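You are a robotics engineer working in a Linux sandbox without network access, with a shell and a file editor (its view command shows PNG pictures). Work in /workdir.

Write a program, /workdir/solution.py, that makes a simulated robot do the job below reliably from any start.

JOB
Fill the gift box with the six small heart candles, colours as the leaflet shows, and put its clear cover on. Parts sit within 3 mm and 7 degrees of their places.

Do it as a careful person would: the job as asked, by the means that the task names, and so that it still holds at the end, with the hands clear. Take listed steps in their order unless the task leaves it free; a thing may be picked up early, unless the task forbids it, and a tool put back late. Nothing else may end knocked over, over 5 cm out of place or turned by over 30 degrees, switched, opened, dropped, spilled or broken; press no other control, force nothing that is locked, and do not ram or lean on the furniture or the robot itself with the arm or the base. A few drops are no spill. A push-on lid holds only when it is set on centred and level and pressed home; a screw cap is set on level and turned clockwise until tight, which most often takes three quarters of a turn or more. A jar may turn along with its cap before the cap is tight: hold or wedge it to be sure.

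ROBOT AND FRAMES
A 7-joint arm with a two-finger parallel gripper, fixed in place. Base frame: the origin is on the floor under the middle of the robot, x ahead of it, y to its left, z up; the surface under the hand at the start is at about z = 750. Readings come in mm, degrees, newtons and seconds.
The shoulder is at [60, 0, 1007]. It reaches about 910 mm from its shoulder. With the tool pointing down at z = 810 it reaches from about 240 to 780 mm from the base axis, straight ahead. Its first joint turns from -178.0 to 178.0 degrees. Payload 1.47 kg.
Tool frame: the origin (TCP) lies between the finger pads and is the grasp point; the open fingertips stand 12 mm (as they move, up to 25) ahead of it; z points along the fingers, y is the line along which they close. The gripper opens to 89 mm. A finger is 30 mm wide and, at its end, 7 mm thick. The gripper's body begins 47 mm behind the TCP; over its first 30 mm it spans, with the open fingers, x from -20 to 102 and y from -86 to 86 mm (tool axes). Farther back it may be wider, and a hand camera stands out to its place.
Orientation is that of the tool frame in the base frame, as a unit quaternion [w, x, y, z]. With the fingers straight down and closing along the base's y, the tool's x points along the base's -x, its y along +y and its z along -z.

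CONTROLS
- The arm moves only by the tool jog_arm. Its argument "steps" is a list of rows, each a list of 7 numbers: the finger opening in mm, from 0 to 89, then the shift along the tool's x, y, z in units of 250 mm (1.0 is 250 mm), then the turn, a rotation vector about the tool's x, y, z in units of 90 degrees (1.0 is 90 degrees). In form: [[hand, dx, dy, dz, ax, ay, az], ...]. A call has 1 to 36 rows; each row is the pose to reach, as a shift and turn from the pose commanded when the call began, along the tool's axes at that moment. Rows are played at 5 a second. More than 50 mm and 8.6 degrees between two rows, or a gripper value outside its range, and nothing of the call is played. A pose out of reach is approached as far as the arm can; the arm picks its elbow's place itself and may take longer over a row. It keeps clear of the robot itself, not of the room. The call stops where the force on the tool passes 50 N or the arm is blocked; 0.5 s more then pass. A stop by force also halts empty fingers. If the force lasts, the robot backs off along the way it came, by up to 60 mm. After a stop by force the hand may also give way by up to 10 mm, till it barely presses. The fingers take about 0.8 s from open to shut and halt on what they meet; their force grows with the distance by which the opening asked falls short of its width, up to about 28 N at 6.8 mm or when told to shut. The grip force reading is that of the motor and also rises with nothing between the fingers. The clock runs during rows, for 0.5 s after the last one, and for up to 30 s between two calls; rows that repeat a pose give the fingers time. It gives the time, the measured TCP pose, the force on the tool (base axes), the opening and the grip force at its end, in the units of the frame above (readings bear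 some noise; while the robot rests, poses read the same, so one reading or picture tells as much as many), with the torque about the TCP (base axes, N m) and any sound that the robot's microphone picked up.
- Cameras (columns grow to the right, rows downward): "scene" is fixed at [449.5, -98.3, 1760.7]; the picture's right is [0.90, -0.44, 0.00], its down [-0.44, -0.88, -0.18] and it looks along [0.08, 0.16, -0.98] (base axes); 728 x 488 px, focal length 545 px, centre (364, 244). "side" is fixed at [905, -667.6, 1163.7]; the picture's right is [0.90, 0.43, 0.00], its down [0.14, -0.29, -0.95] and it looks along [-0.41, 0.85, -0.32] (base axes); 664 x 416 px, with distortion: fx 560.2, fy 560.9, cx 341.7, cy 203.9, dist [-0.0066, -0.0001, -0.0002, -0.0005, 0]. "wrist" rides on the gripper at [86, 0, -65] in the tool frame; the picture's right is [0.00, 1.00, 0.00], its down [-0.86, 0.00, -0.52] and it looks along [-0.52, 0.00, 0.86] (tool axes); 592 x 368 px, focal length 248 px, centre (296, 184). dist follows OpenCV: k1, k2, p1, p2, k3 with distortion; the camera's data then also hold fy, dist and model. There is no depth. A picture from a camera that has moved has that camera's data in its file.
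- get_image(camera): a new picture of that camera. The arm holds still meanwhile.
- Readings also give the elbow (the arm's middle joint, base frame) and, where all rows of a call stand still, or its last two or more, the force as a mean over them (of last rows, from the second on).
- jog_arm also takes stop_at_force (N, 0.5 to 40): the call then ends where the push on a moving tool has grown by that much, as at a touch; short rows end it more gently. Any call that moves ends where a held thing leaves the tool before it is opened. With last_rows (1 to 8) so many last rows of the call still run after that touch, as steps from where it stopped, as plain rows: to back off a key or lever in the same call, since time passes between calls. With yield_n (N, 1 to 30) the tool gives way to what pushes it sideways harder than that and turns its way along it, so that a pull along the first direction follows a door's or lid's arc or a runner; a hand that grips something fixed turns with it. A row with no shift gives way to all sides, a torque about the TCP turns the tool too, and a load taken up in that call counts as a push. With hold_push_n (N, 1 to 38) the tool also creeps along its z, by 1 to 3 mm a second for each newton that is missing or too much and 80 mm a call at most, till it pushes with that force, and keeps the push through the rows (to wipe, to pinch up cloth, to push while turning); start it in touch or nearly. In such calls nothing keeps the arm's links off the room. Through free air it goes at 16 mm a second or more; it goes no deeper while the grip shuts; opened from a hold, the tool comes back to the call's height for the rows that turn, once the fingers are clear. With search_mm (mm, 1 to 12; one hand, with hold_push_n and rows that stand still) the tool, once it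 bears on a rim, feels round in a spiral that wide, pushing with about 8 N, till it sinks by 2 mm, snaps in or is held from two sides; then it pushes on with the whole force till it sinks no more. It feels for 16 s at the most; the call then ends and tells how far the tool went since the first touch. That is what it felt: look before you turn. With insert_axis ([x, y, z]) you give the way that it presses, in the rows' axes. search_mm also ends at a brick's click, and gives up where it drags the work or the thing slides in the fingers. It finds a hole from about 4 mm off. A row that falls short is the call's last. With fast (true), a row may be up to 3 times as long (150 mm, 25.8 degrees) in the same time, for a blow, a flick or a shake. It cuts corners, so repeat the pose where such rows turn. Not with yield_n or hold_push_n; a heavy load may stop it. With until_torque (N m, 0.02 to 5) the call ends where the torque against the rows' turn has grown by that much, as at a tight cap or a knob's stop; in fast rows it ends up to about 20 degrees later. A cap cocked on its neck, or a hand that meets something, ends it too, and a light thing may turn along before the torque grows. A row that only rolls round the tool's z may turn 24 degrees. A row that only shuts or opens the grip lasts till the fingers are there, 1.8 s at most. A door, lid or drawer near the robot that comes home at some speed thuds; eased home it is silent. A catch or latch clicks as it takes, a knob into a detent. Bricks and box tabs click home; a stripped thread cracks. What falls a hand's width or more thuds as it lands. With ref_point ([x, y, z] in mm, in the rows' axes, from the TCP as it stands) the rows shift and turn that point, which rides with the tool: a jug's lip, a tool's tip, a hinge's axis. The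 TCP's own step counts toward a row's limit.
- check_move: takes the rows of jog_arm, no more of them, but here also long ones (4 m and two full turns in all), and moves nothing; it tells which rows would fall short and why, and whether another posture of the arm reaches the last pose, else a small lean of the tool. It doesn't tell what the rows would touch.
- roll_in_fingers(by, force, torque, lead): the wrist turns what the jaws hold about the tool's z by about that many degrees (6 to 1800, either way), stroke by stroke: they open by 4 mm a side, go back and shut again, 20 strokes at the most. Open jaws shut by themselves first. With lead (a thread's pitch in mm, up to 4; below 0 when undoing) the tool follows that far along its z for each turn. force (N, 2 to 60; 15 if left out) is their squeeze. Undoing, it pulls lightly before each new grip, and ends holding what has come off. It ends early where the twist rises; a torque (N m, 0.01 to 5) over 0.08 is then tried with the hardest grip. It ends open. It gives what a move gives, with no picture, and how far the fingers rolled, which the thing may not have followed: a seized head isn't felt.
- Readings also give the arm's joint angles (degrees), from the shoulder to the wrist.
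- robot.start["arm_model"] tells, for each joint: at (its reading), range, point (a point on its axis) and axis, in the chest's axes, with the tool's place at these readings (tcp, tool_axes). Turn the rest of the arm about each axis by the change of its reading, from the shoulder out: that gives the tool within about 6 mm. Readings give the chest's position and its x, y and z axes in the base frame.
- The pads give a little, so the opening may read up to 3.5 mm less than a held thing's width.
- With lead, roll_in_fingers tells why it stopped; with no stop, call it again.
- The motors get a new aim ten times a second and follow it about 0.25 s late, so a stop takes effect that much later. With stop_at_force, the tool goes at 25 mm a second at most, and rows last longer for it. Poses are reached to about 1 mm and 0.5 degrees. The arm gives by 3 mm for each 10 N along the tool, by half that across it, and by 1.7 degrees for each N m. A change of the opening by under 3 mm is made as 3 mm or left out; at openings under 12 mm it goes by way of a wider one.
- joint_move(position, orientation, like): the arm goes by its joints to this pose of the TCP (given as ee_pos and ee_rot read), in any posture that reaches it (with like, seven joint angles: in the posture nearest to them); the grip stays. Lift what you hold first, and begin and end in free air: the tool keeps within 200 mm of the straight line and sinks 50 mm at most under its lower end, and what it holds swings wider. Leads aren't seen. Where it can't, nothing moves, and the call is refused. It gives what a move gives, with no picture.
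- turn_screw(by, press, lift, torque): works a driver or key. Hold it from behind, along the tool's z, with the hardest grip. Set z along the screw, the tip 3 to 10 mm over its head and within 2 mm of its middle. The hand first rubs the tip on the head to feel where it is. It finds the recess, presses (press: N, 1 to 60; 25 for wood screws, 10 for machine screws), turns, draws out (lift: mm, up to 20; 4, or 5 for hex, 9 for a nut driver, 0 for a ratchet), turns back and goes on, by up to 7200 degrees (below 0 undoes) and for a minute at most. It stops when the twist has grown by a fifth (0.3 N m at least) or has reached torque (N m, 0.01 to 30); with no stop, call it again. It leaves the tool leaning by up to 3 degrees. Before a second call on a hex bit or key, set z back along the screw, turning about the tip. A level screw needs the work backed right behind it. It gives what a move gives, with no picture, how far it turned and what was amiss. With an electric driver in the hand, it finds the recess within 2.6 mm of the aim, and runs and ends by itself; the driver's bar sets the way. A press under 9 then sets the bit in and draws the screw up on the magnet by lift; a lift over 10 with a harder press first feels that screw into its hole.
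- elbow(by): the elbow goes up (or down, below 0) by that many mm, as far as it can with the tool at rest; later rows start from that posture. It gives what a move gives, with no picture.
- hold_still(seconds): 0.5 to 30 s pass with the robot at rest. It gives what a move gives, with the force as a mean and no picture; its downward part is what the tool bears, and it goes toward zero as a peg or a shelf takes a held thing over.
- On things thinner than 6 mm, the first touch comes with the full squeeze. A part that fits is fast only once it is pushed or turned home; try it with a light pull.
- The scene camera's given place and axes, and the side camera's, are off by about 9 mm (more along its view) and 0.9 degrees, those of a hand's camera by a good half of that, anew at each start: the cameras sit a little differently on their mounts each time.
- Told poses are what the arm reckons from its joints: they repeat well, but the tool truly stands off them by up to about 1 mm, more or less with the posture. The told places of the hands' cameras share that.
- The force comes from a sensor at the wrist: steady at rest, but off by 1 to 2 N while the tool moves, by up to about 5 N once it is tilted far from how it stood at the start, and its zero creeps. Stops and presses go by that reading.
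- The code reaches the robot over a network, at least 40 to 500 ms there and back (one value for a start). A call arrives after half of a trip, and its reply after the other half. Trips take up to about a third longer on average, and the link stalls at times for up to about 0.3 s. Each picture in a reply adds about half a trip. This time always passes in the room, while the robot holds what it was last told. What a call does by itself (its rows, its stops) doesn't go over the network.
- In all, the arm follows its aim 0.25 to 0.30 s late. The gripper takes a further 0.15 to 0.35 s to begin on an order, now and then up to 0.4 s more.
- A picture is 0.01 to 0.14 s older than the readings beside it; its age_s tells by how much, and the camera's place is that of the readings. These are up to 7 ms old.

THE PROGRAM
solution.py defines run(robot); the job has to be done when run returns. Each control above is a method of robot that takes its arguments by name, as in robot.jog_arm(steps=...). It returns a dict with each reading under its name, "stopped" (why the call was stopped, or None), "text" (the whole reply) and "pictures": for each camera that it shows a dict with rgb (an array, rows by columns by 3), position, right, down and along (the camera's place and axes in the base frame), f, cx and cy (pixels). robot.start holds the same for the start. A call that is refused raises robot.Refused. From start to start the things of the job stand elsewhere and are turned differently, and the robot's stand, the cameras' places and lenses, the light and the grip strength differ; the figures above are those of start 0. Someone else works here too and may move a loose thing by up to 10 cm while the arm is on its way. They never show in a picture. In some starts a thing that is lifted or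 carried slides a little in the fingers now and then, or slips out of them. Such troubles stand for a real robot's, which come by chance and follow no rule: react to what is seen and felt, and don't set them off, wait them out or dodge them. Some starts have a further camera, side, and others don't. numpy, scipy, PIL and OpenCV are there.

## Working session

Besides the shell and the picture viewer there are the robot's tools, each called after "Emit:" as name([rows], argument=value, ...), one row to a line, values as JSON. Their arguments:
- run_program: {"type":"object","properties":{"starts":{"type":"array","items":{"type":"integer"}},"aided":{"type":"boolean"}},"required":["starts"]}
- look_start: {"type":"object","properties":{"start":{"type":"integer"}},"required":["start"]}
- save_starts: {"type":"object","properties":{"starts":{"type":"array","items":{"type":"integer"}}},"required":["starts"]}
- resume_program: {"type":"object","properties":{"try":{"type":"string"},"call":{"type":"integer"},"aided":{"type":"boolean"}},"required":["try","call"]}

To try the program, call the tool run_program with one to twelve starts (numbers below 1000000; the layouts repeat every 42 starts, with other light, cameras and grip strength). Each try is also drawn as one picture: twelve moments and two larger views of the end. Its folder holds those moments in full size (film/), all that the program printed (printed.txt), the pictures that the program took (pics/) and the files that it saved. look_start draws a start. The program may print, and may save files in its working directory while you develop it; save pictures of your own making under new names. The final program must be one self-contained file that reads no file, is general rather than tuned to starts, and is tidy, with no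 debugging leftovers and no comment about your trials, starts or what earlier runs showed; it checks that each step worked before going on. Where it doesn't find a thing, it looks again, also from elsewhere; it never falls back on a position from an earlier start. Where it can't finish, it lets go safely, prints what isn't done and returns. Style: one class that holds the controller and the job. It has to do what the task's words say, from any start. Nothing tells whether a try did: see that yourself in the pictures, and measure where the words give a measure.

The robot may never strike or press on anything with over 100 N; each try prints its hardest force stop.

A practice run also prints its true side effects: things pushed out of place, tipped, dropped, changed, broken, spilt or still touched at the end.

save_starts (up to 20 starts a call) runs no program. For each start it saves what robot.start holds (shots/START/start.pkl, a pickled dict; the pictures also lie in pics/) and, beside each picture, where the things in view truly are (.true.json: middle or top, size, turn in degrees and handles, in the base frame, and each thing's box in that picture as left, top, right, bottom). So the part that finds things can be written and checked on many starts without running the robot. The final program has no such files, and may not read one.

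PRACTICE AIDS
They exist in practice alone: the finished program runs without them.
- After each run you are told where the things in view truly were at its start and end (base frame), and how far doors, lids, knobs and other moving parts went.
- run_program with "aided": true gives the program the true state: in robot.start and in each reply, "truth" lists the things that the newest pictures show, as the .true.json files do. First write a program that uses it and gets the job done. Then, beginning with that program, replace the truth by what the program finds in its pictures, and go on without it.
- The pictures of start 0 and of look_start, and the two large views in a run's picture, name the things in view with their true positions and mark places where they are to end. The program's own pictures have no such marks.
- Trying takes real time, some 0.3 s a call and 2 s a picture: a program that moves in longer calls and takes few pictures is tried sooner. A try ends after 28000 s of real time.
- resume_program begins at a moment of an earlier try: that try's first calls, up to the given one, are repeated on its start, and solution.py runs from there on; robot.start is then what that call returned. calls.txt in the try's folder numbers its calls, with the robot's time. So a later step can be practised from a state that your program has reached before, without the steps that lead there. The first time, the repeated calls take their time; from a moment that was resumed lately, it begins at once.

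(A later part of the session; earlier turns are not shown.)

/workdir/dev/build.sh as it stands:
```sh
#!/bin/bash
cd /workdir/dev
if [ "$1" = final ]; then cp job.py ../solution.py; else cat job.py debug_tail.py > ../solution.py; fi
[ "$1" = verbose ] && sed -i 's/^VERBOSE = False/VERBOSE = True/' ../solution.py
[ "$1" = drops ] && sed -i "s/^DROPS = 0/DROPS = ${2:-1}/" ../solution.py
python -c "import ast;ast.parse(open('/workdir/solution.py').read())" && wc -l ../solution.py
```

View /workdir/dev/v/m2.png

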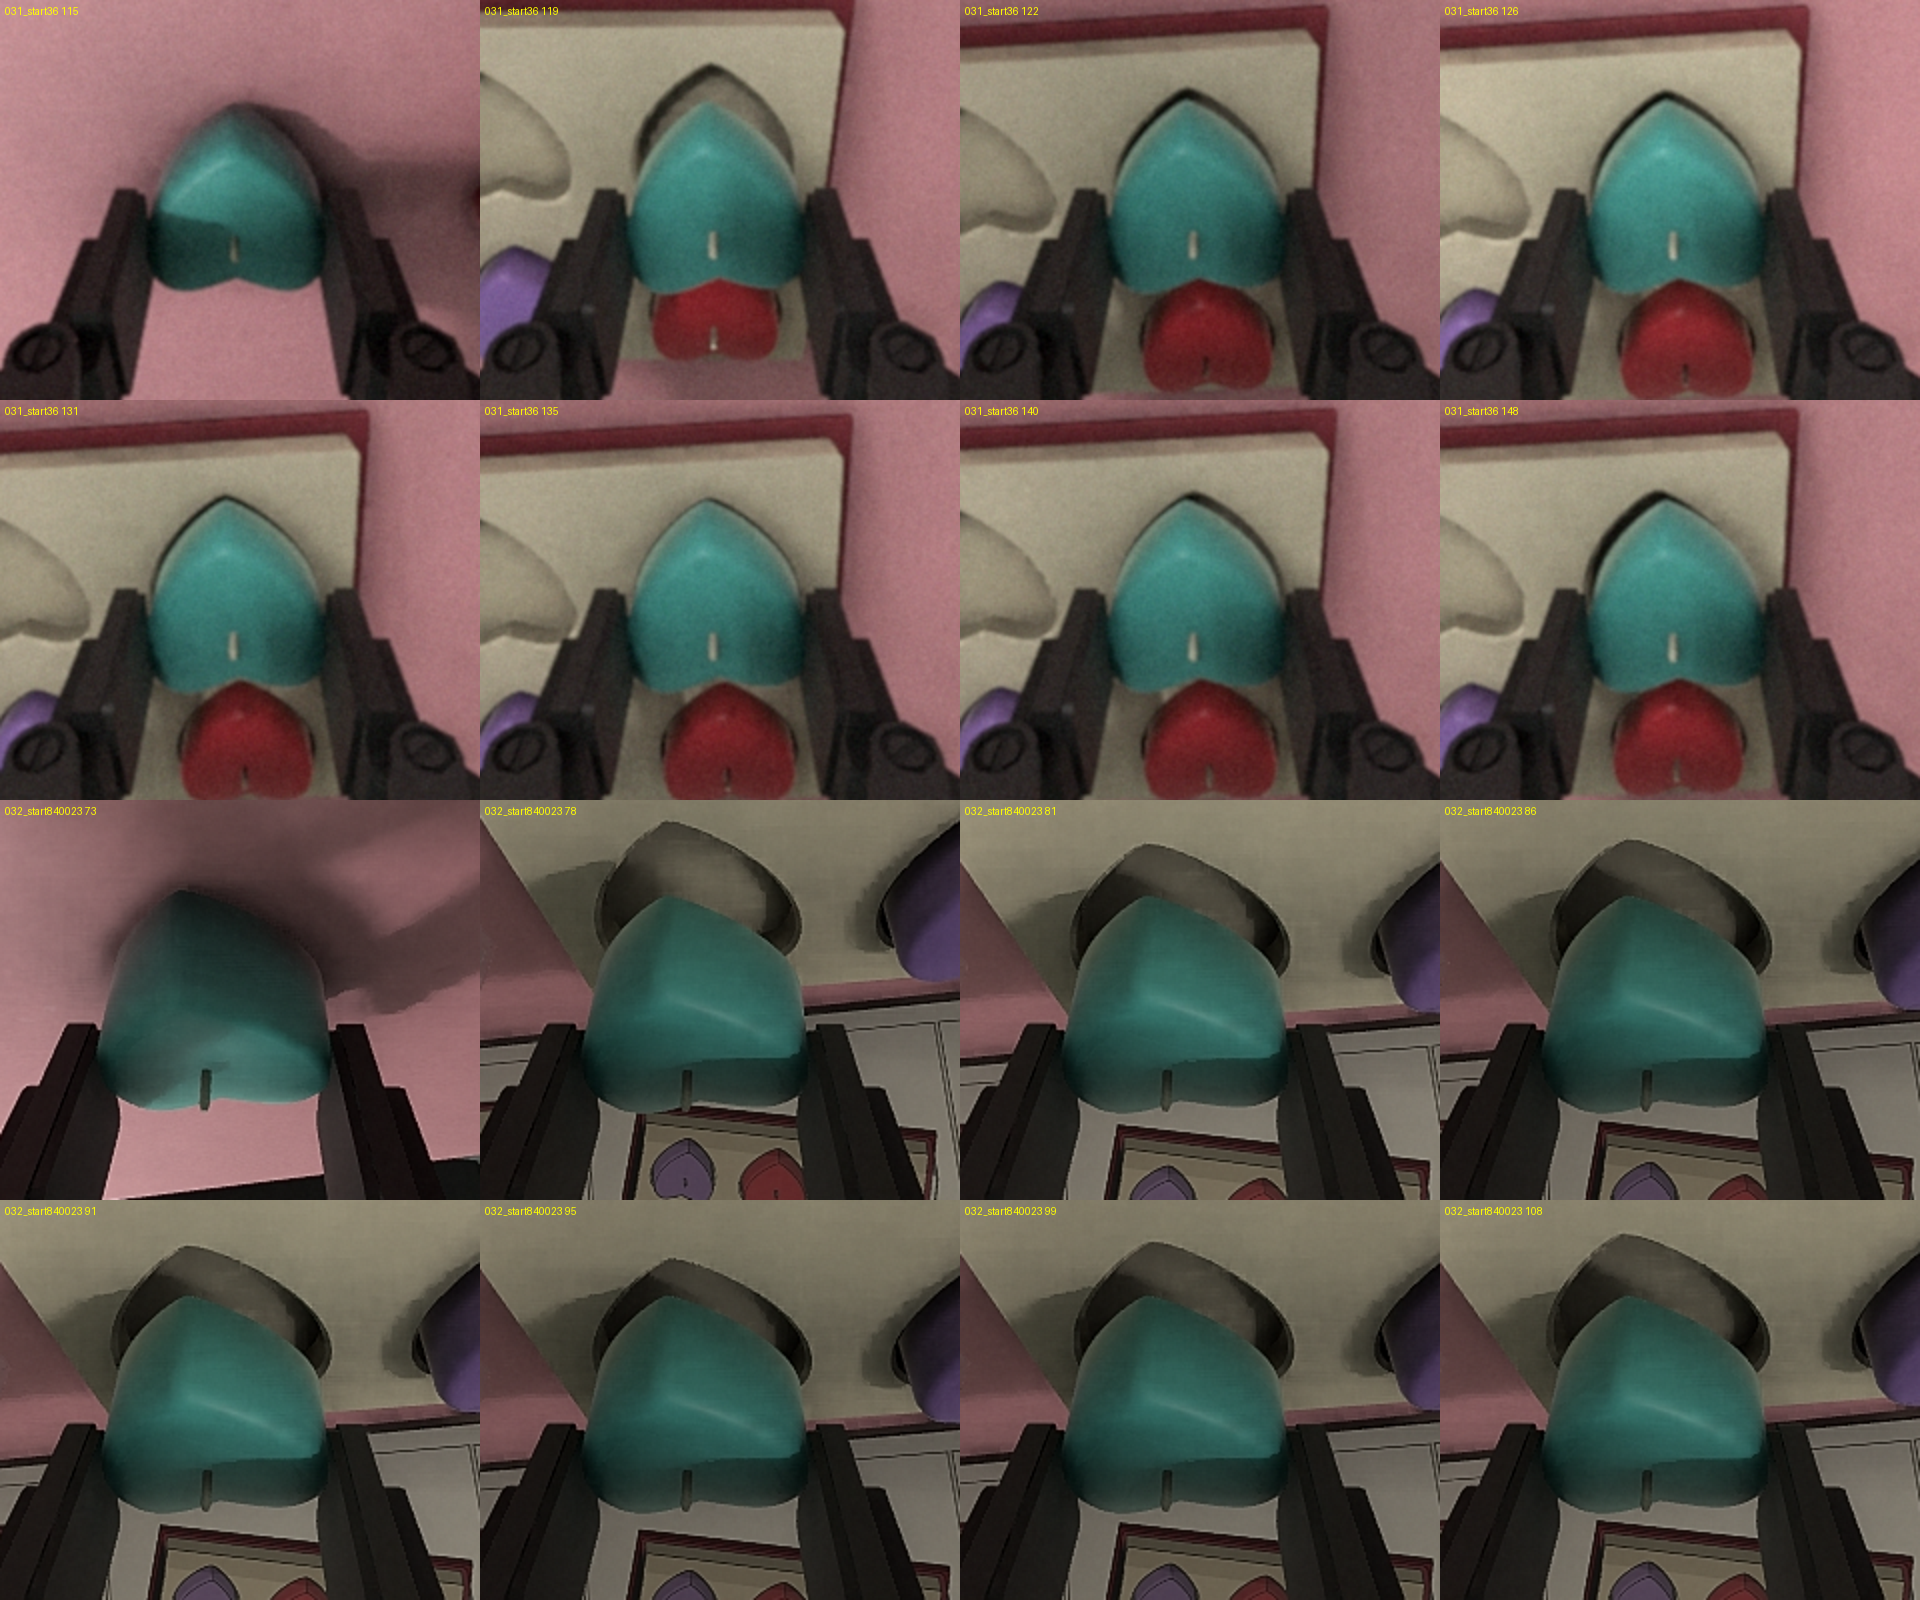

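```bash
cd /workdir/dev && cat debug_tail.py && ./build.sh verbose
```

```text
# ======== development wrapper (not part of the final program) ========
import warnings as _w; _w.filterwarnings('ignore', 'Gimbal')
import pickle as _pk, time as _time, traceback as _tb, builtins as _bi
np.set_printoptions(precision=1, suppress=True, linewidth=200)
_LINES = []
VERBOSE = False
DROPS = 0


def print(*a):
    _LINES.append(' '.join(str(x) for x in a))


class _Spy:
    def __init__(s, robot):
        s._r = robot; s.start = robot.start; s.Refused = robot.Refused; s.n = 0; s.truth = robot.start.get('truth'); s.clock = 0; s.pos = robot.start['ee_pos']
        s.known = [(t['name'], t['centre'], t['yaw']) for t in s.truth or [] if 'yaw' in t]

    def __getattr__(s, name):
        def call(**kw):
            s.n += 1
            r = getattr(s._r, name)(**kw)
            if 'truth' in r:
                s.truth = r['truth']
                if name == 'get_image':
                    for t in [t for t in s.truth if 'yaw' in t]:
                        if not any(k == t['name'] and norm(np.subtract(c, t['centre'])) < 4 and abs((y - t['yaw'] + 180) % 360 - 180) < 6 for k, c, y in s.known):
                            if sum(k == t['name'] for k, c, y in s.known) >= 1 + ('candle' in t['name']) and norm(np.subtract(t['centre'], s.pos)) > 60 and not (t['tilt'] == 0 and t['centre'][2] in (771, 785)):
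                                print(f"  [{s.n}] MOVED", t['name'], t['centre'], t['yaw'], 'tilt', t['tilt'])
                            s.known.append((t['name'], t['centre'], t['yaw']))
            if 'clock' in r:
                s.clock = r['clock']; s.pos = r['ee_pos']
                if VERBOSE or (r['stopped'] and 'as much as was asked' not in r['stopped']) or name != 'jog_arm':
                    print(f"  [{s.n}] {name} n={len(kw.get('steps', []))} t={r['clock']} pos={r['ee_pos']} w={r['grip_width']} F={r['contact_force']} q={np.round(r['joint angles']).astype(int).tolist()} {(r['stopped'] or '')[:70]}")
                for word in ('thud', 'click', 'crack', 'sound', 'heard'):
                    if word in r['text']: print('  SOUND', [l for l in r['text'].split('\n') if word in l]); break
            return r
        return call


class _Debug(GiftBoxJob):
    def __init__(s, robot):
        s.log = []; s.step = ''; s.drops = {}
        super().__init__(robot)
        s.rng = np.random.default_rng(int(abs(robot.start['ee_pos'][0]) * 10) + DROPS)

    def view_of(s, picture, wrist):
        v = super().view_of(picture, wrist); v.n = s.robot.n
        p = dict(picture); p['rgb'] = cv2.imencode('.png', np.asarray(picture['rgb']))[1]
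        snap = lambda t: (t.kind, t.pose, t.sure, t.in_hand)
        s.log.append(dict(n=s.robot.n, step=s.step, picture=p, wrist=wrist, state={k: x for k, x in s.state.items() if k not in ('pictures', 'truth')},
                          truth=s.robot.truth, mount=s.mount, things=[snap(t) for t in (s.box, s.cover, s.leaflet, *s.candles)], more=[(t.askew, t.seen_from) for t in (s.box, s.cover, s.leaflet, *s.candles)],
                          held=s.held and snap(s.held), filled=[p.filled for p in s.pockets], covered=s.seat.filled, plan=[p.kind for p in s.pockets]))
        return v

    def versus(s, kind, pose):
        c = coordinates(pose); c[2] -= TABLE
        name = dict(box='heart gift box').get(kind, kind)
        ts = [t for t in s.robot.truth or [] if name in t['name']]
        if not ts: return f"{kind}{c}"
        mid = carried(pose, np.array([[0, 0, dict(box=9.5, cover=30).get(kind, 12)]]))[0]
        t = min(ts, key=lambda t: norm(mid - t['centre']))
        return f"{kind}{c} err{mid - t['centre']} yaw{(c[3] - t['yaw'] + 180) % 360 - 180:.1f} tilt{t['tilt']}"

    def calibrate(s, *a):
        super().calibrate(*a)
        print('CAL', s.calibrated, np.round(coordinates(s.mount), 2).tolist(), s.versus('box', s.box.pose), 'leaflet', s.leaflet.sure, s.leaflet.pose is not None and coordinates(s.leaflet.pose))
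        for t in (s.cover, *s.candles):
            if t.pose is not None: print('   ', t.sure, s.versus(t.kind, t.pose))

    def survey(s, found):
        print(f'[{s.robot.n}] SURVEY' if s.calibrated else 'survey'); return super().survey(found)

    def confirm(s, thing, *a):
        n = len(s.log); step, s.step = s.step, 'confirm'; super().confirm(thing, *a); s.step = step
        print(f'  [{s.robot.n}] confirm', len(s.log) - n, 'sure' if thing.sure else 'other', s.versus(thing.kind, thing.pose))

    def find_askew(s, views, kind, near):
        t = _time.process_time(); p = super().find_askew(views, kind, near)
        print(f'  EXAMINE {[v.n for v in views]} near {near[:2]}', p is not None and (s.versus(kind, p), f'lean {lean_of(p):.0f}', [round(float(s.support(v, kind, p)), 2) for v in views]), f'{_time.process_time() - t:.1f}s')
        return p

    def choose(s, things, goal):
        t = _time.process_time(); g = super().choose(things, goal)
        print(f'[{s.robot.n}] CHOOSE', g.thing.kind, coordinates(g.thing.pose)[[0, 1, 3]], 'grip', coordinates(g.pose)[2:5], 'stage', None if g.rest is None else coordinates(g.rest)[[0, 1, 3]], f'{_time.process_time() - t:.1f}s')
        return g

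    def pick(s, grip):
        s.step = 'pick'; print('  hover', s.versus(grip.thing.kind, grip.thing.pose))
        super().pick(grip); print('  held w', s.state['grip_width'], 'vs plan', coordinates(grip.pose @ s.held.in_hand))

    def held_pose(s, view):
        before = view.hand @ s.held.in_hand
        p = super().held_pose(view); k = s.held.kind
        print(f'  [{s.robot.n}] inhand', 'same' if np.allclose(before, p) else f'CHANGE{coordinates(inv(before) @ p)}', f'sup{s.support(view, k, before):.2f}>{s.support(view, k, p):.2f}', k, s.versus(k, p).split('err')[-1], '| box', s.versus('box', s.box.pose).split('err')[-1], f"{s.support(view, 'box', s.box.pose):.2f}")
        return p

    def lower(s, goal, *a):
        r = super().lower(goal, *a); print(f'  [{s.robot.n}] lower({s.step}) left {r:.1f}', (s.hand - goal)[:2, 3]); return r

    def insert(s, place):
        s.step = 'insert'
        key = id(place)
        if DROPS and key not in s.drops:
            # practice only: let the part fall somewhere near the end of its way, to exercise the recovery
            s.drops[key] = 1
            goal = raised(s.goal(place), 30) @ inv(s.held.in_hand)
            hands = s.route(s.hand, goal, s.terrain(s.held), s.state['grip_width'], s.load())
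            rows = s.subdivide([s.unwound(h) for h in hands], 4)
            left = norm(rows[:, :2] - rows[-1, :2], axis=1); want = s.rng.uniform(0, 200 if place is s.seat else 90) if s.rng.random() < 0.75 else s.rng.uniform(0, left[0])
            j = int(np.argmax(left <= want)); k = int(np.argmin(norm(hands[:, :3, 3] - rows[j, :3], axis=1)))
            s.run_through(list(hands[1:k]) + [pose_of(*rows[j])] if k < 2 or norm(hands[k - 1, :3, 3] - rows[j, :3]) < 48 and apart(hands[k - 1], pose_of(*rows[j]))[1] < 8.5 else list(hands[1:k + 1]))
            held, s.held = s.held, None
            s.set_fingers(s.state['grip_width'] + 12); s.held = held
            print(f'  [{s.robot.n}] INJECTED drop {want:.0f} before', coordinates(inv(s.box.pose) @ s.hand @ held.in_hand)[:4])
            s.lose()
        return super().insert(place)

    def approach(s, *a):
        s.step = 'approach'; r = super().approach(*a)
        if not r: print(f'  [{s.robot.n}] NOT THERE')
        return r

    def put_down(s, *a):
        s.step = 'put_down'; return super().put_down(*a)

    def verify(s, places):
        s.step = 'sits'; return super().verify(places)

    def sits(s, view, place):
        r = super().sits(view, place); kind = place.kind
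        p = s.fit(kind, s.goal(place), [view], FLAT, 3); m = s.match(view, kind, p, 2)
        print(f'  [{s.robot.n}] SITS', r, coordinates(inv(s.goal(place)) @ p)[[0, 1, 3]], f'sup{m.support:.2f}/{m.sight:.2f}', s.versus(kind, p).split('err')[-1], 't', s.robot.clock)
        return r


def run(robot):
    job = _Debug(_Spy(robot))
    try:
        job.work()
    except Exception:
        print(_tb.format_exc())
    finally:
        _pk.dump(dict(start={k: v for k, v in robot.start.items() if k != 'truth'}, log=job.log, table=job.table), open('log.pkl', 'wb'))
        print('calls', job.robot.n, 'clock', job.robot.clock, 'cpu', round(_time.process_time()))
        open('debug.txt', 'w').write('\n'.join(_LINES) + '\n')
        _bi.print(_LINES[-2][-300:], _LINES[-1])
1574 ../solution.py
```

Emit:
run_program(starts=[36,840023,840034,37], aided=true)

```text
start 36: the program ran to its end; ended at 356 s after 201 calls; force stops 0; side effects: none; picture: runs/033_start36/film.png
truly, at the start (base frame, mm): heart gift box middle [547.0, 74.0, 759.0], turned -134.0 degrees; small red heart candle middle [484.0, 197.0, 762.0], turned 32.0 degrees; small purple heart candle middle [474.0, 358.0, 762.0], turned -147.0 degrees; small teal heart candle middle [558.0, 273.0, 762.0], turned 101.0 degrees; small teal heart candle middle [399.0, 241.0, 762.0], turned 157.0 degrees; small red heart candle middle [584.0, 367.0, 762.0], turned 18.0 degrees; small purple heart candle middle [551.0, 462.0, 762.0], turned 151.0 degrees; clear gift box cover middle [724.0, -41.0, 780.0], turned -154.0 degrees
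truly, at the end (base frame, mm): heart gift box middle [548.0, 73.0, 759.0], turned -133.0 degrees; small red heart candle middle [522.0, 97.0, 771.0], turned -133.0 degrees; small purple heart candle middle [571.0, 51.0, 771.0], turned -133.0 degrees; small teal heart candle middle [525.0, 0.0, 771.0], turned -134.0 degrees; small teal heart candle middle [571.0, 149.0, 771.0], turned -134.0 degrees; small red heart candle middle [619.0, 102.0, 771.0], turned -134.0 degrees; small purple heart candle middle [475.0, 47.0, 771.0], turned -134.0 degrees; clear gift box cover middle [549.0, 74.0, 785.0], turned -133.0 degrees; gift box leaflet middle [835.0, 210.0, 883.0], turned -45.0 degrees
The box is filled and its cover is on. calls 201 clock 355.7 cpu 22

start 840023: the program ran to its end; ended at 439 s after 235 calls; force stops 0; side effects: none; picture: runs/033_start840023/film.png
truly, at the start (base frame, mm): heart gift box middle [729.0, 28.0, 759.0], turned -46.0 degrees; small red heart candle middle [564.0, 144.0, 762.0], turned 69.0 degrees; small purple heart candle middle [624.0, 313.0, 762.0], turned -28.0 degrees; small teal heart candle middle [502.0, 55.0, 762.0], turned -132.0 degrees; small teal heart candle middle [493.0, 214.0, 762.0], turned 117.0 degrees; small red heart candle middle [602.0, -46.0, 762.0], turned -137.0 degrees; small purple heart candle middle [648.0, 229.0, 762.0], turned -167.0 degrees; clear gift box cover middle [843.0, -158.0, 780.0], turned 43.0 degrees; toy frog middle [600.0, 463.0, 814.0], turned -59.0 degrees; toy mouse middle [568.0, 504.0, 803.0], turned -59.0 degrees; toy owl middle [644.0, 504.0, 846.0], turned -59.0 degrees; toy pig middle [609.0, 538.0, 847.0], turned -59.0 degrees; toy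 duck middle [546.0, 529.0, 792.0], turned -53.0 degrees; toy crab middle [510.0, 548.0, 797.0], turned -53.0 degrees; toy chick middle [575.0, 573.0, 847.0], turned -59.0 degrees; clear display stand middle [571.0, 538.0, 783.0], turned -45.0 degrees
truly, at the end (base frame, mm): heart gift box middle [728.0, 28.0, 759.0], turned -47.0 degrees; small red heart candle middle [705.0, 101.0, 771.0], turned -47.0 degrees; small purple heart candle middle [751.0, 49.0, 771.0], turned -47.0 degrees; small teal heart candle middle [799.0, -1.0, 771.0], turned -49.0 degrees; small teal heart candle middle [654.0, 55.0, 771.0], turned -49.0 degrees; small red heart candle middle [702.0, 5.0, 771.0], turned -49.0 degrees; small purple heart candle middle [750.0, -49.0, 771.0], turned -48.0 degrees; clear gift box cover middle [727.0, 27.0, 785.0], turned -47.0 degrees
The box is filled and its cover is on. calls 235 clock 439.1 cpu 36

start 840034: the program ran to its end; ended at 542 s after 329 calls; force stops 0; side effects: none; picture: runs/033_start840034/film.png
truly, at the start (base frame, mm): heart gift box middle [690.0, 65.0, 759.0], turned -48.0 degrees; small red heart candle middle [507.0, 59.0, 762.0], turned -12.0 degrees; small purple heart candle middle [600.0, -44.0, 762.0], turned 67.0 degrees; small teal heart candle middle [454.0, 112.0, 762.0], turned -41.0 degrees; small teal heart candle middle [520.0, 221.0, 762.0], turned 87.0 degrees; small red heart candle middle [704.0, 288.0, 762.0], turned -116.0 degrees; small purple heart candle middle [638.0, 358.0, 762.0], turned 116.0 degrees; clear gift box cover middle [820.0, -133.0, 780.0], turned 60.0 degrees; toy frog middle [600.0, 463.0, 814.0], turned -59.0 degrees
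truly, at the end (base frame, mm): heart gift box middle [689.0, 67.0, 759.0], turned -48.0 degrees; small red heart candle middle [665.0, 141.0, 771.0], turned -47.0 degrees; small purple heart candle middle [713.0, 89.0, 771.0], turned -47.0 degrees; small teal heart candle middle [615.0, 95.0, 771.0], turned -47.0 degrees; small teal heart candle middle [760.0, 36.0, 771.0], turned -47.0 degrees; small red heart candle middle [663.0, 44.0, 771.0], turned -48.0 degrees; small purple heart candle middle [710.0, -8.0, 771.0], turned -47.0 degrees; clear gift box cover middle [688.0, 67.0, 785.0], turned -48.0 degrees
The box is filled and its cover is on. calls 329 clock 541.7 cpu 43

start 37: the program ran to its end; ended at 308 s after 150 calls; force stops 0; side effects: none; picture: runs/033_start37/film.png
truly, at the start (base frame, mm): heart gift box middle [647.0, 88.0, 759.0], turned -49.0 degrees; small red heart candle middle [572.0, -45.0, 762.0], turned -170.0 degrees; small purple heart candle middle [387.0, 263.0, 762.0], turned -167.0 degrees; small teal heart candle middle [451.0, 93.0, 762.0], turned -118.0 degrees; small teal heart candle middle [510.0, 262.0, 762.0], turned 168.0 degrees; small red heart candle middle [622.0, 297.0, 762.0], turned 123.0 degrees; small purple heart candle middle [614.0, 396.0, 762.0], turned -62.0 degrees; clear gift box cover middle [793.0, -87.0, 780.0], turned -127.0 degrees
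truly, at the end (base frame, mm): heart gift box middle [646.0, 88.0, 759.0], turned -49.0 degrees; small red heart candle middle [624.0, 162.0, 771.0], turned -50.0 degrees; small purple heart candle middle [670.0, 109.0, 771.0], turned -49.0 degrees; small teal heart candle middle [573.0, 117.0, 771.0], turned -49.0 degrees; small teal heart candle middle [715.0, 56.0, 771.0], turned -49.0 degrees; small red heart candle middle [619.0, 64.0, 771.0], turned -49.0 degrees; small purple heart candle middle [665.0, 11.0, 771.0], turned -49.0 degrees; clear gift box cover middle [645.0, 88.0, 785.0], turned -49.0 degrees; gift box leaflet middle [870.0, 175.0, 883.0], turned -45.0 degrees
The box is filled and its cover is on. calls 150 clock 308.3 cpu 18
```

```bash
cd /workdir/dev && ./build.sh final; for s in 36 840023 840034 37; do echo "=== $s"; grep -E 'CAL|CHOOSE|hover|held w|inhand|lower\(insert|Setback|MOVED' ../runs/033_start$s/debug.txt | cut -c1-190 | grep -E -A22 'CHOOSE teal|CAL' | head -75; done
```

```text
1425 ../solution.py
=== 36
CAL True [0.52, 3.72, -10.86, 0.62, -0.13, -0.17] box[ 547.5   74.7    0.  -134.2    0.     0. ] err[0.5 0.7 0.5] yaw-0.2 tilt0 leaflet False [911.2  85.6 750.  -44.3   0.    0. ]
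[16] CHOOSE red [584.7 367.9  18.3] grip [36.1 90.   0. ] stage None 0.3s
  hover red[583.8 368.2   0.   17.8   0.    0. ] err[-0.2  1.2  0. ] yaw-0.2 tilt0
  held w 46.7 vs plan [-1.2 -0.9  0.5 -0.2  0.3  0.1]
  [26] inhand CHANGE[ 0.3 -2.1 -1.5  0.3 -0.1 -1.6] sup0.82>0.94 red [ 1.3  0.7 -0.6] yaw-0.2 tilt2 | box [0.8 0.9 0.5] yaw-0.2 tilt0 0.96
  [29] inhand CHANGE[-0.   1.6  0.4 -0.4 -0.   2.3] sup0.69>0.95 red [ 1.8 -0.1 -0.5] yaw-0.6 tilt3 | box [1.  1.  0.5] yaw-0.2 tilt0 0.94
  [31] lower(insert) left 2.6 [ 0.4 -0.6]
[38] CHOOSE purple [ 474.5  357.4 -147.5] grip [36.1 90.   0. ] stage None 0.3s
  [40] MOVED small purple heart candle [476.0, 446.0, 762.0] -145.0 tilt 0
[44] CHOOSE purple [ 476.2  446.2 -144.8] grip [36.1 90.   0. ] stage None 0.2s
  hover purple[ 477.1  446.4    0.  -145.9    0.     0. ] err[1.1 0.4 0. ] yaw-0.9 tilt0
  held w 46.7 vs plan [-0.8 -1.4  0.2  0.6 -0.1 -0. ]
  [53] inhand same sup0.81>0.81 purple [ 2.3 -0.1 -0.1] yaw-0.2 tilt0 | box [ 0.6  0.6 -0.1] yaw-0.2 tilt0 0.96
  [56] inhand same sup0.85>0.85 purple [2.  0.4 0.3] yaw-0.6 tilt1 | box [ 0.7  0.8 -0.1] yaw-0.2 tilt0 0.95
  [58] lower(insert) left 3.6 [0.1 0.2]
[69] CHOOSE teal [557.9 271.8 100.9] grip [  36.1 -100.     0. ] stage None 0.2s
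  hover teal[558.8 273.5   0.  100.9   0.    0. ] err[0.8 0.5 0. ] yaw-0.1 tilt0
  held w 46.4 vs plan [ 1.3  1.  -0.6 -0.7  0.4 -0. ]
  [79] inhand same sup0.84>0.84 teal [-0.6 -0.6 -0.1] yaw-0.4 tilt0 | box [ 1.6 -0.3 -0.1] yaw-0.0 tilt0 0.80
  [82] inhand same sup0.80>0.80 teal [-0.1 -0.3  0.4] yaw0.1 tilt0 | box [ 1.8 -0.5 -0.1] yaw-0.1 tilt0 0.87
  [84] lower(insert) left 11.1 [-0.1  0.3]
  [86] inhand same sup0.81>0.81 teal [-0.3 -0.4  0.1] yaw0.1 tilt0 | box [ 1.  -0.5 -0.1] yaw-0.0 tilt0 0.83
  [88] lower(insert) left 3.4 [ 0.5 -0.2]
[91] CHOOSE teal [401.8 242.1 155.3] grip [ 36.1 -90.    0. ] stage None 0.1s
  hover teal[399.6 241.4   0.  156.    0.    0. ] err[0.6 0.4 0. ] yaw-1.0 tilt0
Setback with the teal candle: it slipped out of the fingers
  [102] MOVED small teal heart candle [398.0, 236.0, 762.0] 163.0 tilt 0
[104] CHOOSE teal [398.1 236.  162.6] grip [ 36.1 100.    0. ] stage None 0.1s
  hover teal[399.1 235.    0.  162.4   0.    0. ] err[ 1.1 -1.   0. ] yaw-0.6 tilt0
Setback with the teal candle: it slipped out of the fingers
  [117] MOVED small teal heart candle [399.0, 229.0, 762.0] 173.0 tilt 0
[119] CHOOSE teal [400.3 229.7 173.2] grip [36.1 90.   0. ] stage None 0.1s
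  hover teal[400.6 228.1   0.  172.5   0.    0. ] err[ 1.6 -0.9  0. ] yaw-0.5 tilt0
  held w 46.7 vs plan [-0.7 -0.4 -0.4  1.8 -0.4  0.1]
  [128] inhand CHANGE[ 1.2 -2.3 -0.9  2.6 -0.2 -0.8] sup0.56>0.96 teal [ 0.5  0.4 -0.8] yaw0.7 tilt1 | box [1.1 0.3 0.5] yaw-0.8 tilt0 0.87
  [131] inhand same sup0.87>0.87 teal [ 0.6  0.5 -0.5] yaw0.3 tilt1 | box [1.1 0.3 0.5] yaw-0.8 tilt0 0.83
  [133] lower(insert) left 1.9 [0.4 0.6]
[136] CHOOSE red [486.3 197.7  31.2] grip [36.1 90.   0. ] stage None 0.1s
  hover red[483.9 198.1   0.   31.3   0.    0. ] err[-0.1  1.1  0. ] yaw-0.7 tilt0
  held w 46.7 vs plan [-1.  -0.3  0.  -0.2  0.   0.3]
  [147] inhand CHANGE[ 0.2 -2.  -1.7 -0.2 -0.1 -0.6] sup0.84>0.97 red [ 0.7  1.3 -1.4] yaw-0.1 tilt0 | box [ 0.3 -0.1 -0.5] yaw0.2 tilt0 0.89
  [150] inhand same sup0.90>0.90 red [ 1.4  1.2 -1.5] yaw-0.1 tilt1 | box [ 0.3 -0.1 -0.5] yaw0.2 tilt0 0.91
  [152] lower(insert) left 2.1 [ 0.7 -0.2]
[155] CHOOSE purple [551.  458.8 152.5] grip [  37. -100.   -5.] stage None 0.1s
  hover purple[551.5 462.5   0.  151.    0.    0. ] err[0.5 0.5 0. ] yaw-0.0 tilt0
  held w 46.4 vs plan [ 0.8  0.4 -0.8 -0.2  0.1 -0.1]
  [164] inhand CHANGE[ 0.1 -0.2  0.   0.3  0.3 -1.2] sup0.74>0.74 purple [ 0.1  0.1 -0.5] yaw-0.2 tilt0 | box [ 0.5 -0.7 -0.5] yaw-0.9 tilt0 0.86
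  [167] inhand CHANGE[ 0.1 -0.1 -0.   0.7  0.4 -0.8] sup0.71>0.76 purple [-0.4 -0.  -0.4] yaw0.8 tilt2 | box [ 0.1 -1.2  0.2] yaw-0.9 tilt0 0.87
  [169] lower(insert) left 10.6 [ 0.  -0.2]
  [171] inhand CHANGE[-0.1  0.1 -0.  -0.3  0.5  0.4] sup0.76>0.76 purple [-0.7 -0.3  0. ] yaw-0.3 tilt2 | box [ 0.5 -0.5  0.2] yaw-0.8 tilt0 0.84
  [173] lower(insert) left 2.8 [-0.  -0.1]
[183] CHOOSE cover [ 725.   -40.7 -154. ] grip [ 67.2 -90.    0. ] stage None 0.1s
  hover cover[ 725.4  -40.6    0.  -154.2    0.     0. ] err[1.4 0.4 0. ] yaw-0.2 tilt0
  held w 50.5 vs plan [ 0.4  0.6 -0.8  0.2 -0.4  0.1]
=== 840023
CAL True [4.81, -0.16, 11.4, -0.01, -0.13, -0.0] box[727.7  28.2   0.  -46.5   0.    0. ] err[-1.3  0.2  0.5] yaw-0.5 tilt0 leaflet True [979.3  -2.9 750.  -43.7   0.    0. ]
[16] CHOOSE red [562.3 143.4  68.8] grip [ 36.1 -80.    0. ] stage None 0.3s
  hover red[562.6 143.9   0.   69.3   0.    0. ] err[-1.4 -0.1  0. ] yaw0.3 tilt0
  held w 46.3 vs plan [ 0.1 -0.7  0.2 -0.8  0.2 -0.1]
  [25] inhand CHANGE[-0.2 -0.8  0.  -1.2 -0.5 -1.3] sup0.70>0.76 red [-0.1 -0.1  1. ] yaw-1.4 tilt0 | box [-0.9  0.3  0.5] yaw-0.6 tilt0 0.82
  [28] inhand CHANGE[ 0.1 -0.1  0.   0.2 -0.  -0.3] sup0.76>0.73 red [-0.2 -0.6  0. ] yaw-0.7 tilt1 | box [-0.7  0.2  0.5] yaw-0.6 tilt0 0.80
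  [30] lower(insert) left 2.6 [0.5 0. ]
[35] CHOOSE purple [622.9 313.  -28.9] grip [37. 90. -5.] stage None 0.3s
  hover purple[622.7 312.6   0.  -28.    0.    0. ] err[-1.3 -0.4  0. ] yaw0.0 tilt0
  held w 46.8 vs plan [ 0.2  1.1  0.3 -0.3 -0.1 -0.2]
  [45] inhand CHANGE[-0.7  0.5  0.  -3.9 -0.3  0.7] sup0.65>0.95 purple [-0.6  0.6  1.1] yaw-0.0 tilt2 | box [-1.9  0.2  0. ] yaw-0.5 tilt0 0.98
  [48] inhand CHANGE[-0. -0. -0. -0.  0. -0.] sup0.94>0.94 purple [-0.3  0.2  1.5] yaw0.2 tilt2 | box [-2.1  0.1  0. ] yaw-0.5 tilt0 0.95
  [50] lower(insert) left 4.6 [ 0.2 -0. ]
[53] CHOOSE teal [491.4 214.2 116.7] grip [  38.6 -100.    20. ] stage None 0.2s
  hover teal[491.4 213.5   0.  117.    0.    0. ] err[-1.6 -0.5  0. ] yaw0.0 tilt0
  held w 46.3 vs plan [-0.9 -0.1 -0.3 -2.7  0.2 -0. ]
Setback with the teal candle: it slipped out of the fingers
  [64] lower(insert) left -0.1 [-0.1  0. ]
  [66] MOVED small teal heart candle [634.0, 119.0, 770.0] 36.0 tilt 26
[70] CHOOSE teal [636.2 115.4  35.7] grip [26.4 90.   0. ] stage [575.9 126.  -90. ] 0.9s
  hover teal[636.2 115.4   9.3  35.7  -0.3 -22.5] err[-0.5  0.1  0.4] yaw-0.3 tilt26
  held w 46.8 vs plan [ 0.6 -0.  -0.6  0.3  0.1  0. ]
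  [82] MOVED small teal heart candle [576.0, 127.0, 762.0] -90.0 tilt 0
[86] CHOOSE teal [ 500.3   55.7 -131.6] grip [ 38.2  60.  -15. ] stage None 0.2s
  [88] MOVED small teal heart candle [575.0, 4.0, 762.0] -131.0 tilt 0
[90] CHOOSE teal [ 574.3    4.5 -131.3] grip [ 38.2  70.  -15. ] stage None 0.2s
  hover teal[ 574.     4.1    0.  -131.8    0.     0. ] err[-1.   0.1  0. ] yaw-0.8 tilt0
  held w 46.8 vs plan [ 0.5  0.5  0.3  0.3 -0.1 -0.1]
Setback with the teal candle: it slipped out of the fingers
  [101] lower(insert) left -0.1 [0. 0.]
  [103] MOVED small teal heart candle [722.0, -1.0, 781.0] -76.0 tilt 0
[110] CHOOSE teal [721.1  -1.3 -76. ] grip [ 26.4 120.    0. ] stage [ 656.4 -112.9 -140. ] 0.9s
  hover teal[721.1  -1.3  19.6 -76.    0.    0.1] err[-0.9 -0.3  0.6] yaw0.0 tilt0
  held w 46.8 vs plan [ 1.2  0.6 -0.   0.2 -0.1 -0.3]
  [123] MOVED small teal heart candle [657.0, -111.0, 762.0] -139.0 tilt 0
[127] CHOOSE teal [ 656.6 -111.1 -139.3] grip [ 38.2  70.  -15. ] stage None 0.2s
  hover teal[ 656.6 -111.4    0.  -140.     0.     0. ] err[-0.4 -0.4  0. ] yaw-1.0 tilt0
  held w 46.8 vs plan [ 0.6  0.3 -0.   0.8 -0.2 -0.1]
  [136] inhand same sup0.77>0.77 teal [-0.6  0.4  0.1] yaw-0.4 tilt0 | box [-1.3  0.6  0.2] yaw-0.6 tilt0 0.93
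  [139] inhand same sup0.81>0.81 teal [-1.5  0.   0.5] yaw-0.4 tilt0 | box [-1.6  0.3  0.2] yaw-0.5 tilt0 0.96
  [141] lower(insert) left 3.0 [ 0.2 -0.3]
[144] CHOOSE teal [576.  127.1 -90.1] grip [36.1 90.   0. ] stage None 0.1s
  hover teal[574.9 127.    0.  -89.7   0.    0. ] err[-1.1 -0.   0. ] yaw0.3 tilt0
  held w 46.8 vs plan [ 0.3  0.5 -0.4  0.1 -0.2 -0.2]
Setback with the teal candle: it slipped out of the fingers
  [155] lower(insert) left 0.0 [0.1 0.1]
[162] CHOOSE red [ 600.9  -45.8 -137.7] grip [36.1 90.   0. ] stage None 0.1s
  hover red[ 601.   -45.6    0.  -137.2    0.     0. ] err[-1.   0.4  0. ] yaw-0.2 tilt0
  held w 46.8 vs plan [ 0.2  0.4 -0.2 -0.9 -0.1 -0.1]
  [171] inhand same sup0.95>0.95 red [-1.9 -0.   0.5] yaw-1.1 tilt0 | box [-1.6 -0.3  0.2] yaw-0.6 tilt0 0.85
  [174] inhand same sup0.93>0.93 red [-1.4 -0.6 -0.2] yaw-0.7 tilt0 | box [-1.3 -0.3  0.2] yaw-0.6 tilt0 0.83
  [176] lower(insert) left 2.3 [-0.1  0.3]
[179] CHOOSE purple [ 647.7  228.8 -168.1] grip [ 37.7 110.  -10. ] stage None 0.1s
  hover purple[ 647.5  229.1    0.  -167.4    0.     0. ] err[-0.5  0.1  0. ] yaw-0.4 tilt0
  held w 46.8 vs plan [-0.5  1.5  0.2  0.  -0.2 -0. ]
  [188] inhand CHANGE[ 0.6 -0.3  0.   3.8  0.3  1.7] sup0.65>0.96 purple [-0.4  0.1  0.2] yaw0.7 tilt2 | box [-1.1 -0.4  0.2] yaw-0.2 tilt0 0.81
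  [191] inhand CHANGE[ 0. -0. -0.  0.  0. -0.] sup0.93>0.93 purple [-1.1  0.7  0. ] yaw0.7 tilt1 | box [-1.3 -0.4  0.2] yaw-0.3 tilt0 0.85
  [193] lower(insert) left 4.3 [ 0.2 -0.3]
[199] CHOOSE cover [ 840.2 -157.8   43.1] grip [ 71.7 -90.  -35. ] stage [537.3 166.   40. ] 0.3s
  hover cover[ 841.7 -157.5    0.    43.1    0.     0. ] err[-1.3  0.5  0. ] yaw0.1 tilt0
  held w 50.0 vs plan [ 0.2 -1.   0.8  0.2 -0.1  0.1]
  [211] MOVED clear gift box cover [538.0, 167.0, 780.0] 40.0 tilt 0
[217] CHOOSE cover [536.4 166.5  39.9] grip [67.2 90.   0. ] stage None 0.1s
  hover cover[536.7 166.3   0.   39.9   0.    0. ] err[-1.3 -0.7  0. ] yaw-0.1 tilt0
=== 840034
CAL True [-0.96, -0.11, 9.89, 0.02, 0.09, -0.45] box[689.9  66.1   0.  -47.7   0.    0. ] err[-0.1  1.1  0.5] yaw0.3 tilt0 leaflet True [988.  -12.5 750.  -43.6   0.    0. ]
[15] CHOOSE red [507.4  60.  -12. ] grip [ 36.1 -70.    0. ] stage None 0.2s
  hover red[507.3  59.3   0.  -11.7   0.    0. ] err[0.3 0.3 0. ] yaw0.3 tilt0
Setback with the red candle: the fingers did not close on it
  [26] MOVED small red heart candle [519.0, -9.0, 762.0] -12.0 tilt 0
[28] CHOOSE red [519.1  -8.2 -10.6] grip [ 36.1 -70.    0. ] stage None 0.2s
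  hover red[518.8  -8.5   0.  -12.1   0.    0. ] err[-0.2  0.5  0. ] yaw-0.1 tilt0
  held w 46.9 vs plan [-0.4 -0.1  0.   0.5  0.1  0.1]
  [37] inhand same sup0.87>0.87 red [-0.2  0.6 -0.1] yaw0.4 tilt0 | box [ 0.2  2.  -0.4] yaw0.3 tilt0 0.81
  [40] inhand CHANGE[-0.2 -0.8  0.  -0.6 -0.5 -1.3] sup0.74>0.83 red [-0.3  0.6  0.5] yaw-0.7 tilt0 | box [ 0.6  1.7 -0.4] yaw0.2 tilt0 0.82
  [42] lower(insert) left 11.0 [ 0.1 -0.2]
  [44] inhand same sup0.84>0.84 red [-0.5  0.4  0.3] yaw0.2 tilt1 | box [-0.1  1.5 -0.4] yaw0.0 tilt0 0.82
  [46] lower(insert) left 14.0 [0.8 0.9]
  [48] inhand same sup0.83>0.83 red [-0.2  0.5  0. ] yaw-0.3 tilt2 | box [ 0.4  2.  -0.4] yaw-0.0 tilt0 0.82
  [50] lower(insert) left 3.8 [-0.1  0.4]
[58] CHOOSE purple [599.3 -42.5  67.7] grip [ 36.1 -80.    0. ] stage None 0.3s
  hover purple[599.6 -43.    0.   67.8   0.    0. ] err[-0.4  1.   0. ] yaw0.8 tilt0
  held w 46.5 vs plan [-0.9 -0.7  0.2 -1.   0.  -0.4]
  [67] inhand CHANGE[ 0.4 -0.6  0.  -0.9 -0.7 -1.1] sup0.81>0.87 purple [-0.4  0.7  0.2] yaw-0.8 tilt0 | box [-0.1  1.  -0.2] yaw0.1 tilt0 0.80
  [70] inhand CHANGE[ 0.1 -0.1  0.  -0.4 -0.2  0.1] sup0.85>0.87 purple [-0.2  0.5  0.2] yaw-1.1 tilt2 | box [-0.1  1.1 -0.2] yaw0.1 tilt0 0.76
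  [72] lower(insert) left 3.7 [-0.1  0.2]
[79] CHOOSE teal [518.3 220.7  85.6] grip [ 37.7 -90.   10. ] stage None 0.2s
[83] CHOOSE teal [519.6 221.6  88.1] grip [ 37.7 -90.   10. ] stage None 0.2s
[89] CHOOSE teal [519.5 221.5  87.4] grip [ 37.7 -90.   10. ] stage None 0.2s
[93] CHOOSE teal [519.7 220.9  87.4] grip [ 37.7 -90.   10. ] stage None 0.2s
[102] CHOOSE teal [519.  220.9  87.4] grip [ 26.4 -90.    0. ] stage [534.5 222.4  90. ] 1.0s
  hover teal[519.  220.9  -0.6  87.4   1.    1.1] err[-0.8  0.1 -0.6] yaw0.4 tilt0
  held w 46.9 vs plan [-1.5  0.6 -0.7  0.   0.3 -0.2]
  [114] MOVED small teal heart candle [536.0, 224.0, 762.0] 89.0 tilt 0
[118] CHOOSE teal [535.7 224.   89. ] grip [ 37.7 -90.   10. ] stage None 0.2s
[122] CHOOSE teal [535.9 224.1  89.5] grip [ 37.7 -90.   10. ] stage None 0.2s
[128] CHOOSE teal [535.5 224.8  89.8] grip [ 37.7 -90.   10. ] stage None 0.3s
  hover teal[536.2 224.5   0.   89.7   0.    0. ] err[0.2 0.5 0. ] yaw0.7 tilt0
Setback with the teal candle: it is not in the fingers as meant
[144] CHOOSE teal [535.8 225.5  89.1] grip [26.4  0.   0. ] stage [533.  220.9   0. ] 1.1s
  hover teal[535.8 225.5  -0.5  89.1  -0.3   0.2] err[-0.2  0.4 -0.5] yaw0.1 tilt0
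  held w 45.8 vs plan [-1.  -0.8  0.4 -0.4 -0.   0.2]
[160] CHOOSE teal [533.3 221.7  -0. ] grip [ 37.7  90.  -10. ] stage None 0.2s
  hover teal[534.1 222.7   0.    0.2   0.    0. ] err[0.1 1.7 0. ] yaw0.2 tilt0
  held w 46.9 vs plan [ 0.5 -0.6 -0.6 -1.1  0.4  0. ]
  [170] inhand same sup0.80>0.80 teal [ 0.9  1.5 -0.2] yaw-0.0 tilt0 | box [ 0.   0.  -0.2] yaw0.2 tilt0 0.93
  [173] inhand same sup0.81>0.81 teal [0.8 1.6 0.3] yaw-0.5 tilt0 | box [-0.4  0.3 -0.7] yaw0.2 tilt0 0.99
  [175] lower(insert) left 4.0 [0.1 0.3]
[178] CHOOSE teal [455.2 112.2 -38.2] grip [36.1 90.   0. ] stage None 0.1s
  hover teal[454.3 113.6   0.  -40.4   0.    0. ] err[0.3 1.6 0. ] yaw0.6 tilt0
  held w 46.9 vs plan [ 0.5 -0.6 -0.1 -1.  -0.   0. ]
  [187] inhand same sup0.93>0.93 teal [0.3 1.2 0.4] yaw0.2 tilt0 | box [-1.   0.6 -0.7] yaw0.4 tilt0 0.81
  [190] inhand same sup0.92>0.92 teal [ 0.7  1.3 -0.1] yaw0.2 tilt0 | box [-0.9  0.7 -0.7] yaw0.3 tilt0 0.79
  [192] lower(insert) left 10.9 [-0.   0.4]
  [194] inhand same sup0.85>0.85 teal [1.  0.9 0.3] yaw0.4 tilt1 | box [-0.3  0.9 -0.7] yaw0.6 tilt0 0.79
  [196] lower(insert) left 11.0 [ 0.3 -0.4]
  [198] inhand CHANGE[ 0.  -1.4 -0.3  0.2  0.  -2.6] sup0.69>0.86 teal [ 0.3  0.8 -1. ] yaw0.7 tilt2 | box [-0.1  0.7 -0.7] yaw0.9 tilt0 0.80
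  [200] lower(insert) left 11.1 [-0.1  0.1]
  [202] inhand CHANGE[ 0.  -2.2 -0.3  0.1 -0.1 -3.4] sup0.53>0.78 teal [-0.6 -0.  -1.9] yaw-0.2 tilt3 | box [ 0.1  0.6 -0.7] yaw-0.0 tilt0 0.80
  [205] inhand same sup0.80>0.80 teal [-0.2  0.  -1.4] yaw0.1 tilt0 | box [ 0.8  1.  -0.2] yaw-0.0 tilt0 0.83
  [207] lower(insert) left 10.1 [-0.3  0.1]
  [209] inhand same sup0.81>0.81 teal [-0.6 -0.2 -1.3] yaw-0.1 tilt1 | box [ 0.1  0.8 -0.2] yaw-0.0 tilt0 0.82
  [211] lower(insert) left 11.9 [ 0.5 -0.2]
  [213] inhand same sup0.81>0.81 teal [-0.8 -0.1 -1.3] yaw-0.1 tilt1 | box [ 0.1  0.8 -0.2] yaw-0.1 tilt0 0.85
  [215] lower(insert) left 8.6 [0.2 0.1]
Setback with the teal candle: it did not go into its place
  [218] lower(insert) left 0.6 [ 0.1 -0.2]
  [223] MOVED small teal heart candle [573.0, 183.0, 762.0] 0.0 tilt 0
[230] CHOOSE teal [573.5 184.2   0.6] grip [36.1 90.   0. ] stage None 0.2s
  hover teal[573.4 184.8   0.    0.1   0.    0. ] err[0.4 1.8 0. ] yaw0.1 tilt0
  held w 46.9 vs plan [ 0.7 -0.7 -0.1 -1.1  0.1 -0.2]
  [239] inhand same sup0.92>0.92 teal [ 0.6  1.4 -0.3] yaw-0.3 tilt0 | box [-0.4  1.2 -0.2] yaw0.6 tilt0 0.83
  [242] inhand same sup0.87>0.87 teal [ 0.6  0.6 -0.3] yaw-0.8 tilt0 | box [-0.5  1.  -0.2] yaw0.7 tilt0 0.79
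  [244] lower(insert) left 3.5 [0.2 0.1]
[247] CHOOSE red [ 702.5  288.7 -115.4] grip [ 38.2 -90.   15. ] stage None 0.4s
  hover red[ 703.9  288.4    0.  -115.3    0.     0. ] err[-0.1  0.4  0. ] yaw0.7 tilt0
  held w 46.9 vs plan [-0.4 -0.2 -0.5  0.6  0.   0.1]
  [258] inhand same sup0.84>0.84 red [-0.7  0.5  0.6] yaw0.2 tilt0 | box [ 0.5  1.2 -0.2] yaw0.7 tilt0 0.87
  [261] inhand same sup0.82>0.82 red [-0.4  0.3  0.1] yaw0.7 tilt0 | box [ 0.6  1.1 -0.2] yaw0.7 tilt0 0.84
  [263] lower(insert) left 3.8 [-0.   0.3]
=== 37
CAL True [-1.13, 0.34, -5.51, -0.55, -0.38, -0.14] box[646.2  87.4   0.  -49.4   0.    0. ] err[-0.8 -0.6  0.5] yaw-0.4 tilt0 leaflet True [924.7  40.7 750.  -45.    0.    0. ]
[11] CHOOSE red [ 571.   -45.2 -172. ] grip [36.1 70.   0. ] stage None 0.3s
  hover red[ 570.8  -45.5    0.  -170.7    0.     0. ] err[-1.2 -0.5  0. ] yaw-0.7 tilt0
  held w 46.8 vs plan [-0.3  0.  -0.9 -0.4  0.1 -0.2]
  [21] inhand same sup0.91>0.91 red [ 0.6 -0.2  0.5] yaw-0.3 tilt0 | box [-1.4 -0.8 -0.5] yaw-0.4 tilt0 0.86
  [24] inhand same sup0.88>0.88 red [ 0.4 -0.4  0.1] yaw-0.3 tilt0 | box [-1.5 -0.6 -0.5] yaw-0.4 tilt0 0.95
  [26] lower(insert) left 4.5 [ 0.1 -0.3]
[31] CHOOSE purple [ 387.4  263.2 -166.9] grip [36.1 90.   0. ] stage None 0.2s
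  hover purple[ 386.6  262.3    0.  -167.3    0.     0. ] err[-0.4 -0.7  0. ] yaw-0.3 tilt0
  held w 46.8 vs plan [-0.3  0.4 -0.3 -0.5 -0.   0.1]
  [40] inhand CHANGE[-0.  -0.1  0.   0.1  0.1 -0.4] sup0.80>0.82 purple [-0.6 -0.2  0.5] yaw-0.1 tilt0 | box [-0.6 -0.8  0.3] yaw-0.2 tilt0 0.98
  [43] inhand CHANGE[-0.1  0.2  0.  -0.3  0.2  0.4] sup0.80>0.77 purple [-0.1 -0.6  0.9] yaw-0.4 tilt1 | box [-0.9 -1.   0.3] yaw-0.1 tilt0 0.95
  [45] lower(insert) left 3.8 [0.1 0.2]
[52] CHOOSE teal [508.9 261.2 168. ] grip [36.1 90.   0. ] stage None 0.3s
  hover teal[508.6 261.2   0.  167.7   0.    0. ] err[-1.4 -0.8  0. ] yaw-0.3 tilt0
  held w 46.8 vs plan [-0.3  0.2 -0.2  0.  -0.   0.2]
  [63] inhand same sup0.95>0.95 teal [0.4 0.1 0.9] yaw0.1 tilt0 | box [-0.9 -0.6  0.3] yaw-0.2 tilt0 0.87
  [66] inhand same sup0.92>0.92 teal [0.1 0.2 0.5] yaw0.1 tilt0 | box [-0.6 -0.8  0.3] yaw-0.1 tilt0 0.92
  [68] lower(insert) left 3.6 [0.8 0.3]
[71] CHOOSE teal [ 450.4   92.6 -118.3] grip [36.1 90.   0. ] stage None 0.2s
  hover teal[ 450.7   92.1    0.  -118.3    0.     0. ] err[-0.3 -0.9  0. ] yaw-0.3 tilt0
  held w 46.8 vs plan [-0.3  1.4  0.9  0.1  0.1  0. ]
  [80] inhand same sup0.95>0.95 teal [ 0.4 -0.2  0.5] yaw-0.0 tilt0 | box [-0.7 -1.1  0.3] yaw-0.2 tilt0 0.85
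  [83] inhand same sup0.93>0.93 teal [-0.3 -0.   0.5] yaw-0.0 tilt0 | box [-0.7 -0.9  0.3] yaw-0.2 tilt0 0.86
  [85] lower(insert) left 3.5 [-0.2 -0.1]
[88] CHOOSE red [620.7 296.  121.8] grip [37. 60.  5.] stage None 0.1s
  hover red[621.2 296.6   0.  123.5   0.    0. ] err[-0.8 -0.4  0. ] yaw0.5 tilt0
  held w 46.8 vs plan [-0.   0.5  0.4 -0.7 -0.1  0.1]
  [99] inhand same sup0.93>0.93 red [-0.2 -0.4  0.5] yaw-0.1 tilt0 | box [-0.7 -0.9  0.3] yaw-0.2 tilt0 0.75
  [102] inhand same sup0.89>0.89 red [ 0.4 -0.2  0.4] yaw-0.1 tilt0 | box [-0.6 -0.9  0.3] yaw-0.2 tilt0 0.74
  [104] lower(insert) left 3.4 [0.3 0.2]
[107] CHOOSE purple [613.5 395.8 -62.2] grip [37. 90. -5.] stage None 0.1s
  hover purple[613.3 395.3   0.  -62.2   0.    0. ] err[-0.7 -0.7  0. ] yaw-0.2 tilt0
  held w 46.8 vs plan [-0.3  0.9 -0.4 -0.4  0.1  0.1]
  [116] inhand same sup0.86>0.86 purple [-0.2 -0.2  0.1] yaw-0.3 tilt0 | box [-0.1 -0.9  0.3] yaw-0.2 tilt0 0.79
  [119] inhand CHANGE[ 0.1  0.5  0.   0.5  0.  -0.2] sup0.83>0.90 purple [-0.2 -0.6 -0.2] yaw0.2 tilt0 | box [-0.6 -1.   0.3] yaw-0.2 tilt0 0.81
  [121] lower(insert) left 3.3 [-0.1 -0. ]
[132] CHOOSE cover [ 790.7  -90.6 -127.4] grip [ 70.4  90.  -15. ] stage None 0.2s
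  hover cover[ 793.   -87.7    0.  -127.3    0.     0. ] err[ 0.  -0.7  0. ] yaw-0.3 tilt0
  held w 49.9 vs plan [-0.6 -0.4 -1.7 -0.1  0.3 -0.2]
  [141] inhand same sup0.89>0.89 cover [-0.6 -1.1  0. ] yaw-0.1 tilt0 | box [-1.2 -0.9  1. ] yaw-0.2 tilt0 0.72
  [144] inhand same sup0.89>0.89 cover [ 0.1 -1.  -0. ] yaw-0.1 tilt0 | box [-0.8 -0.8  1. ] yaw-0.2 tilt0 0.75
```

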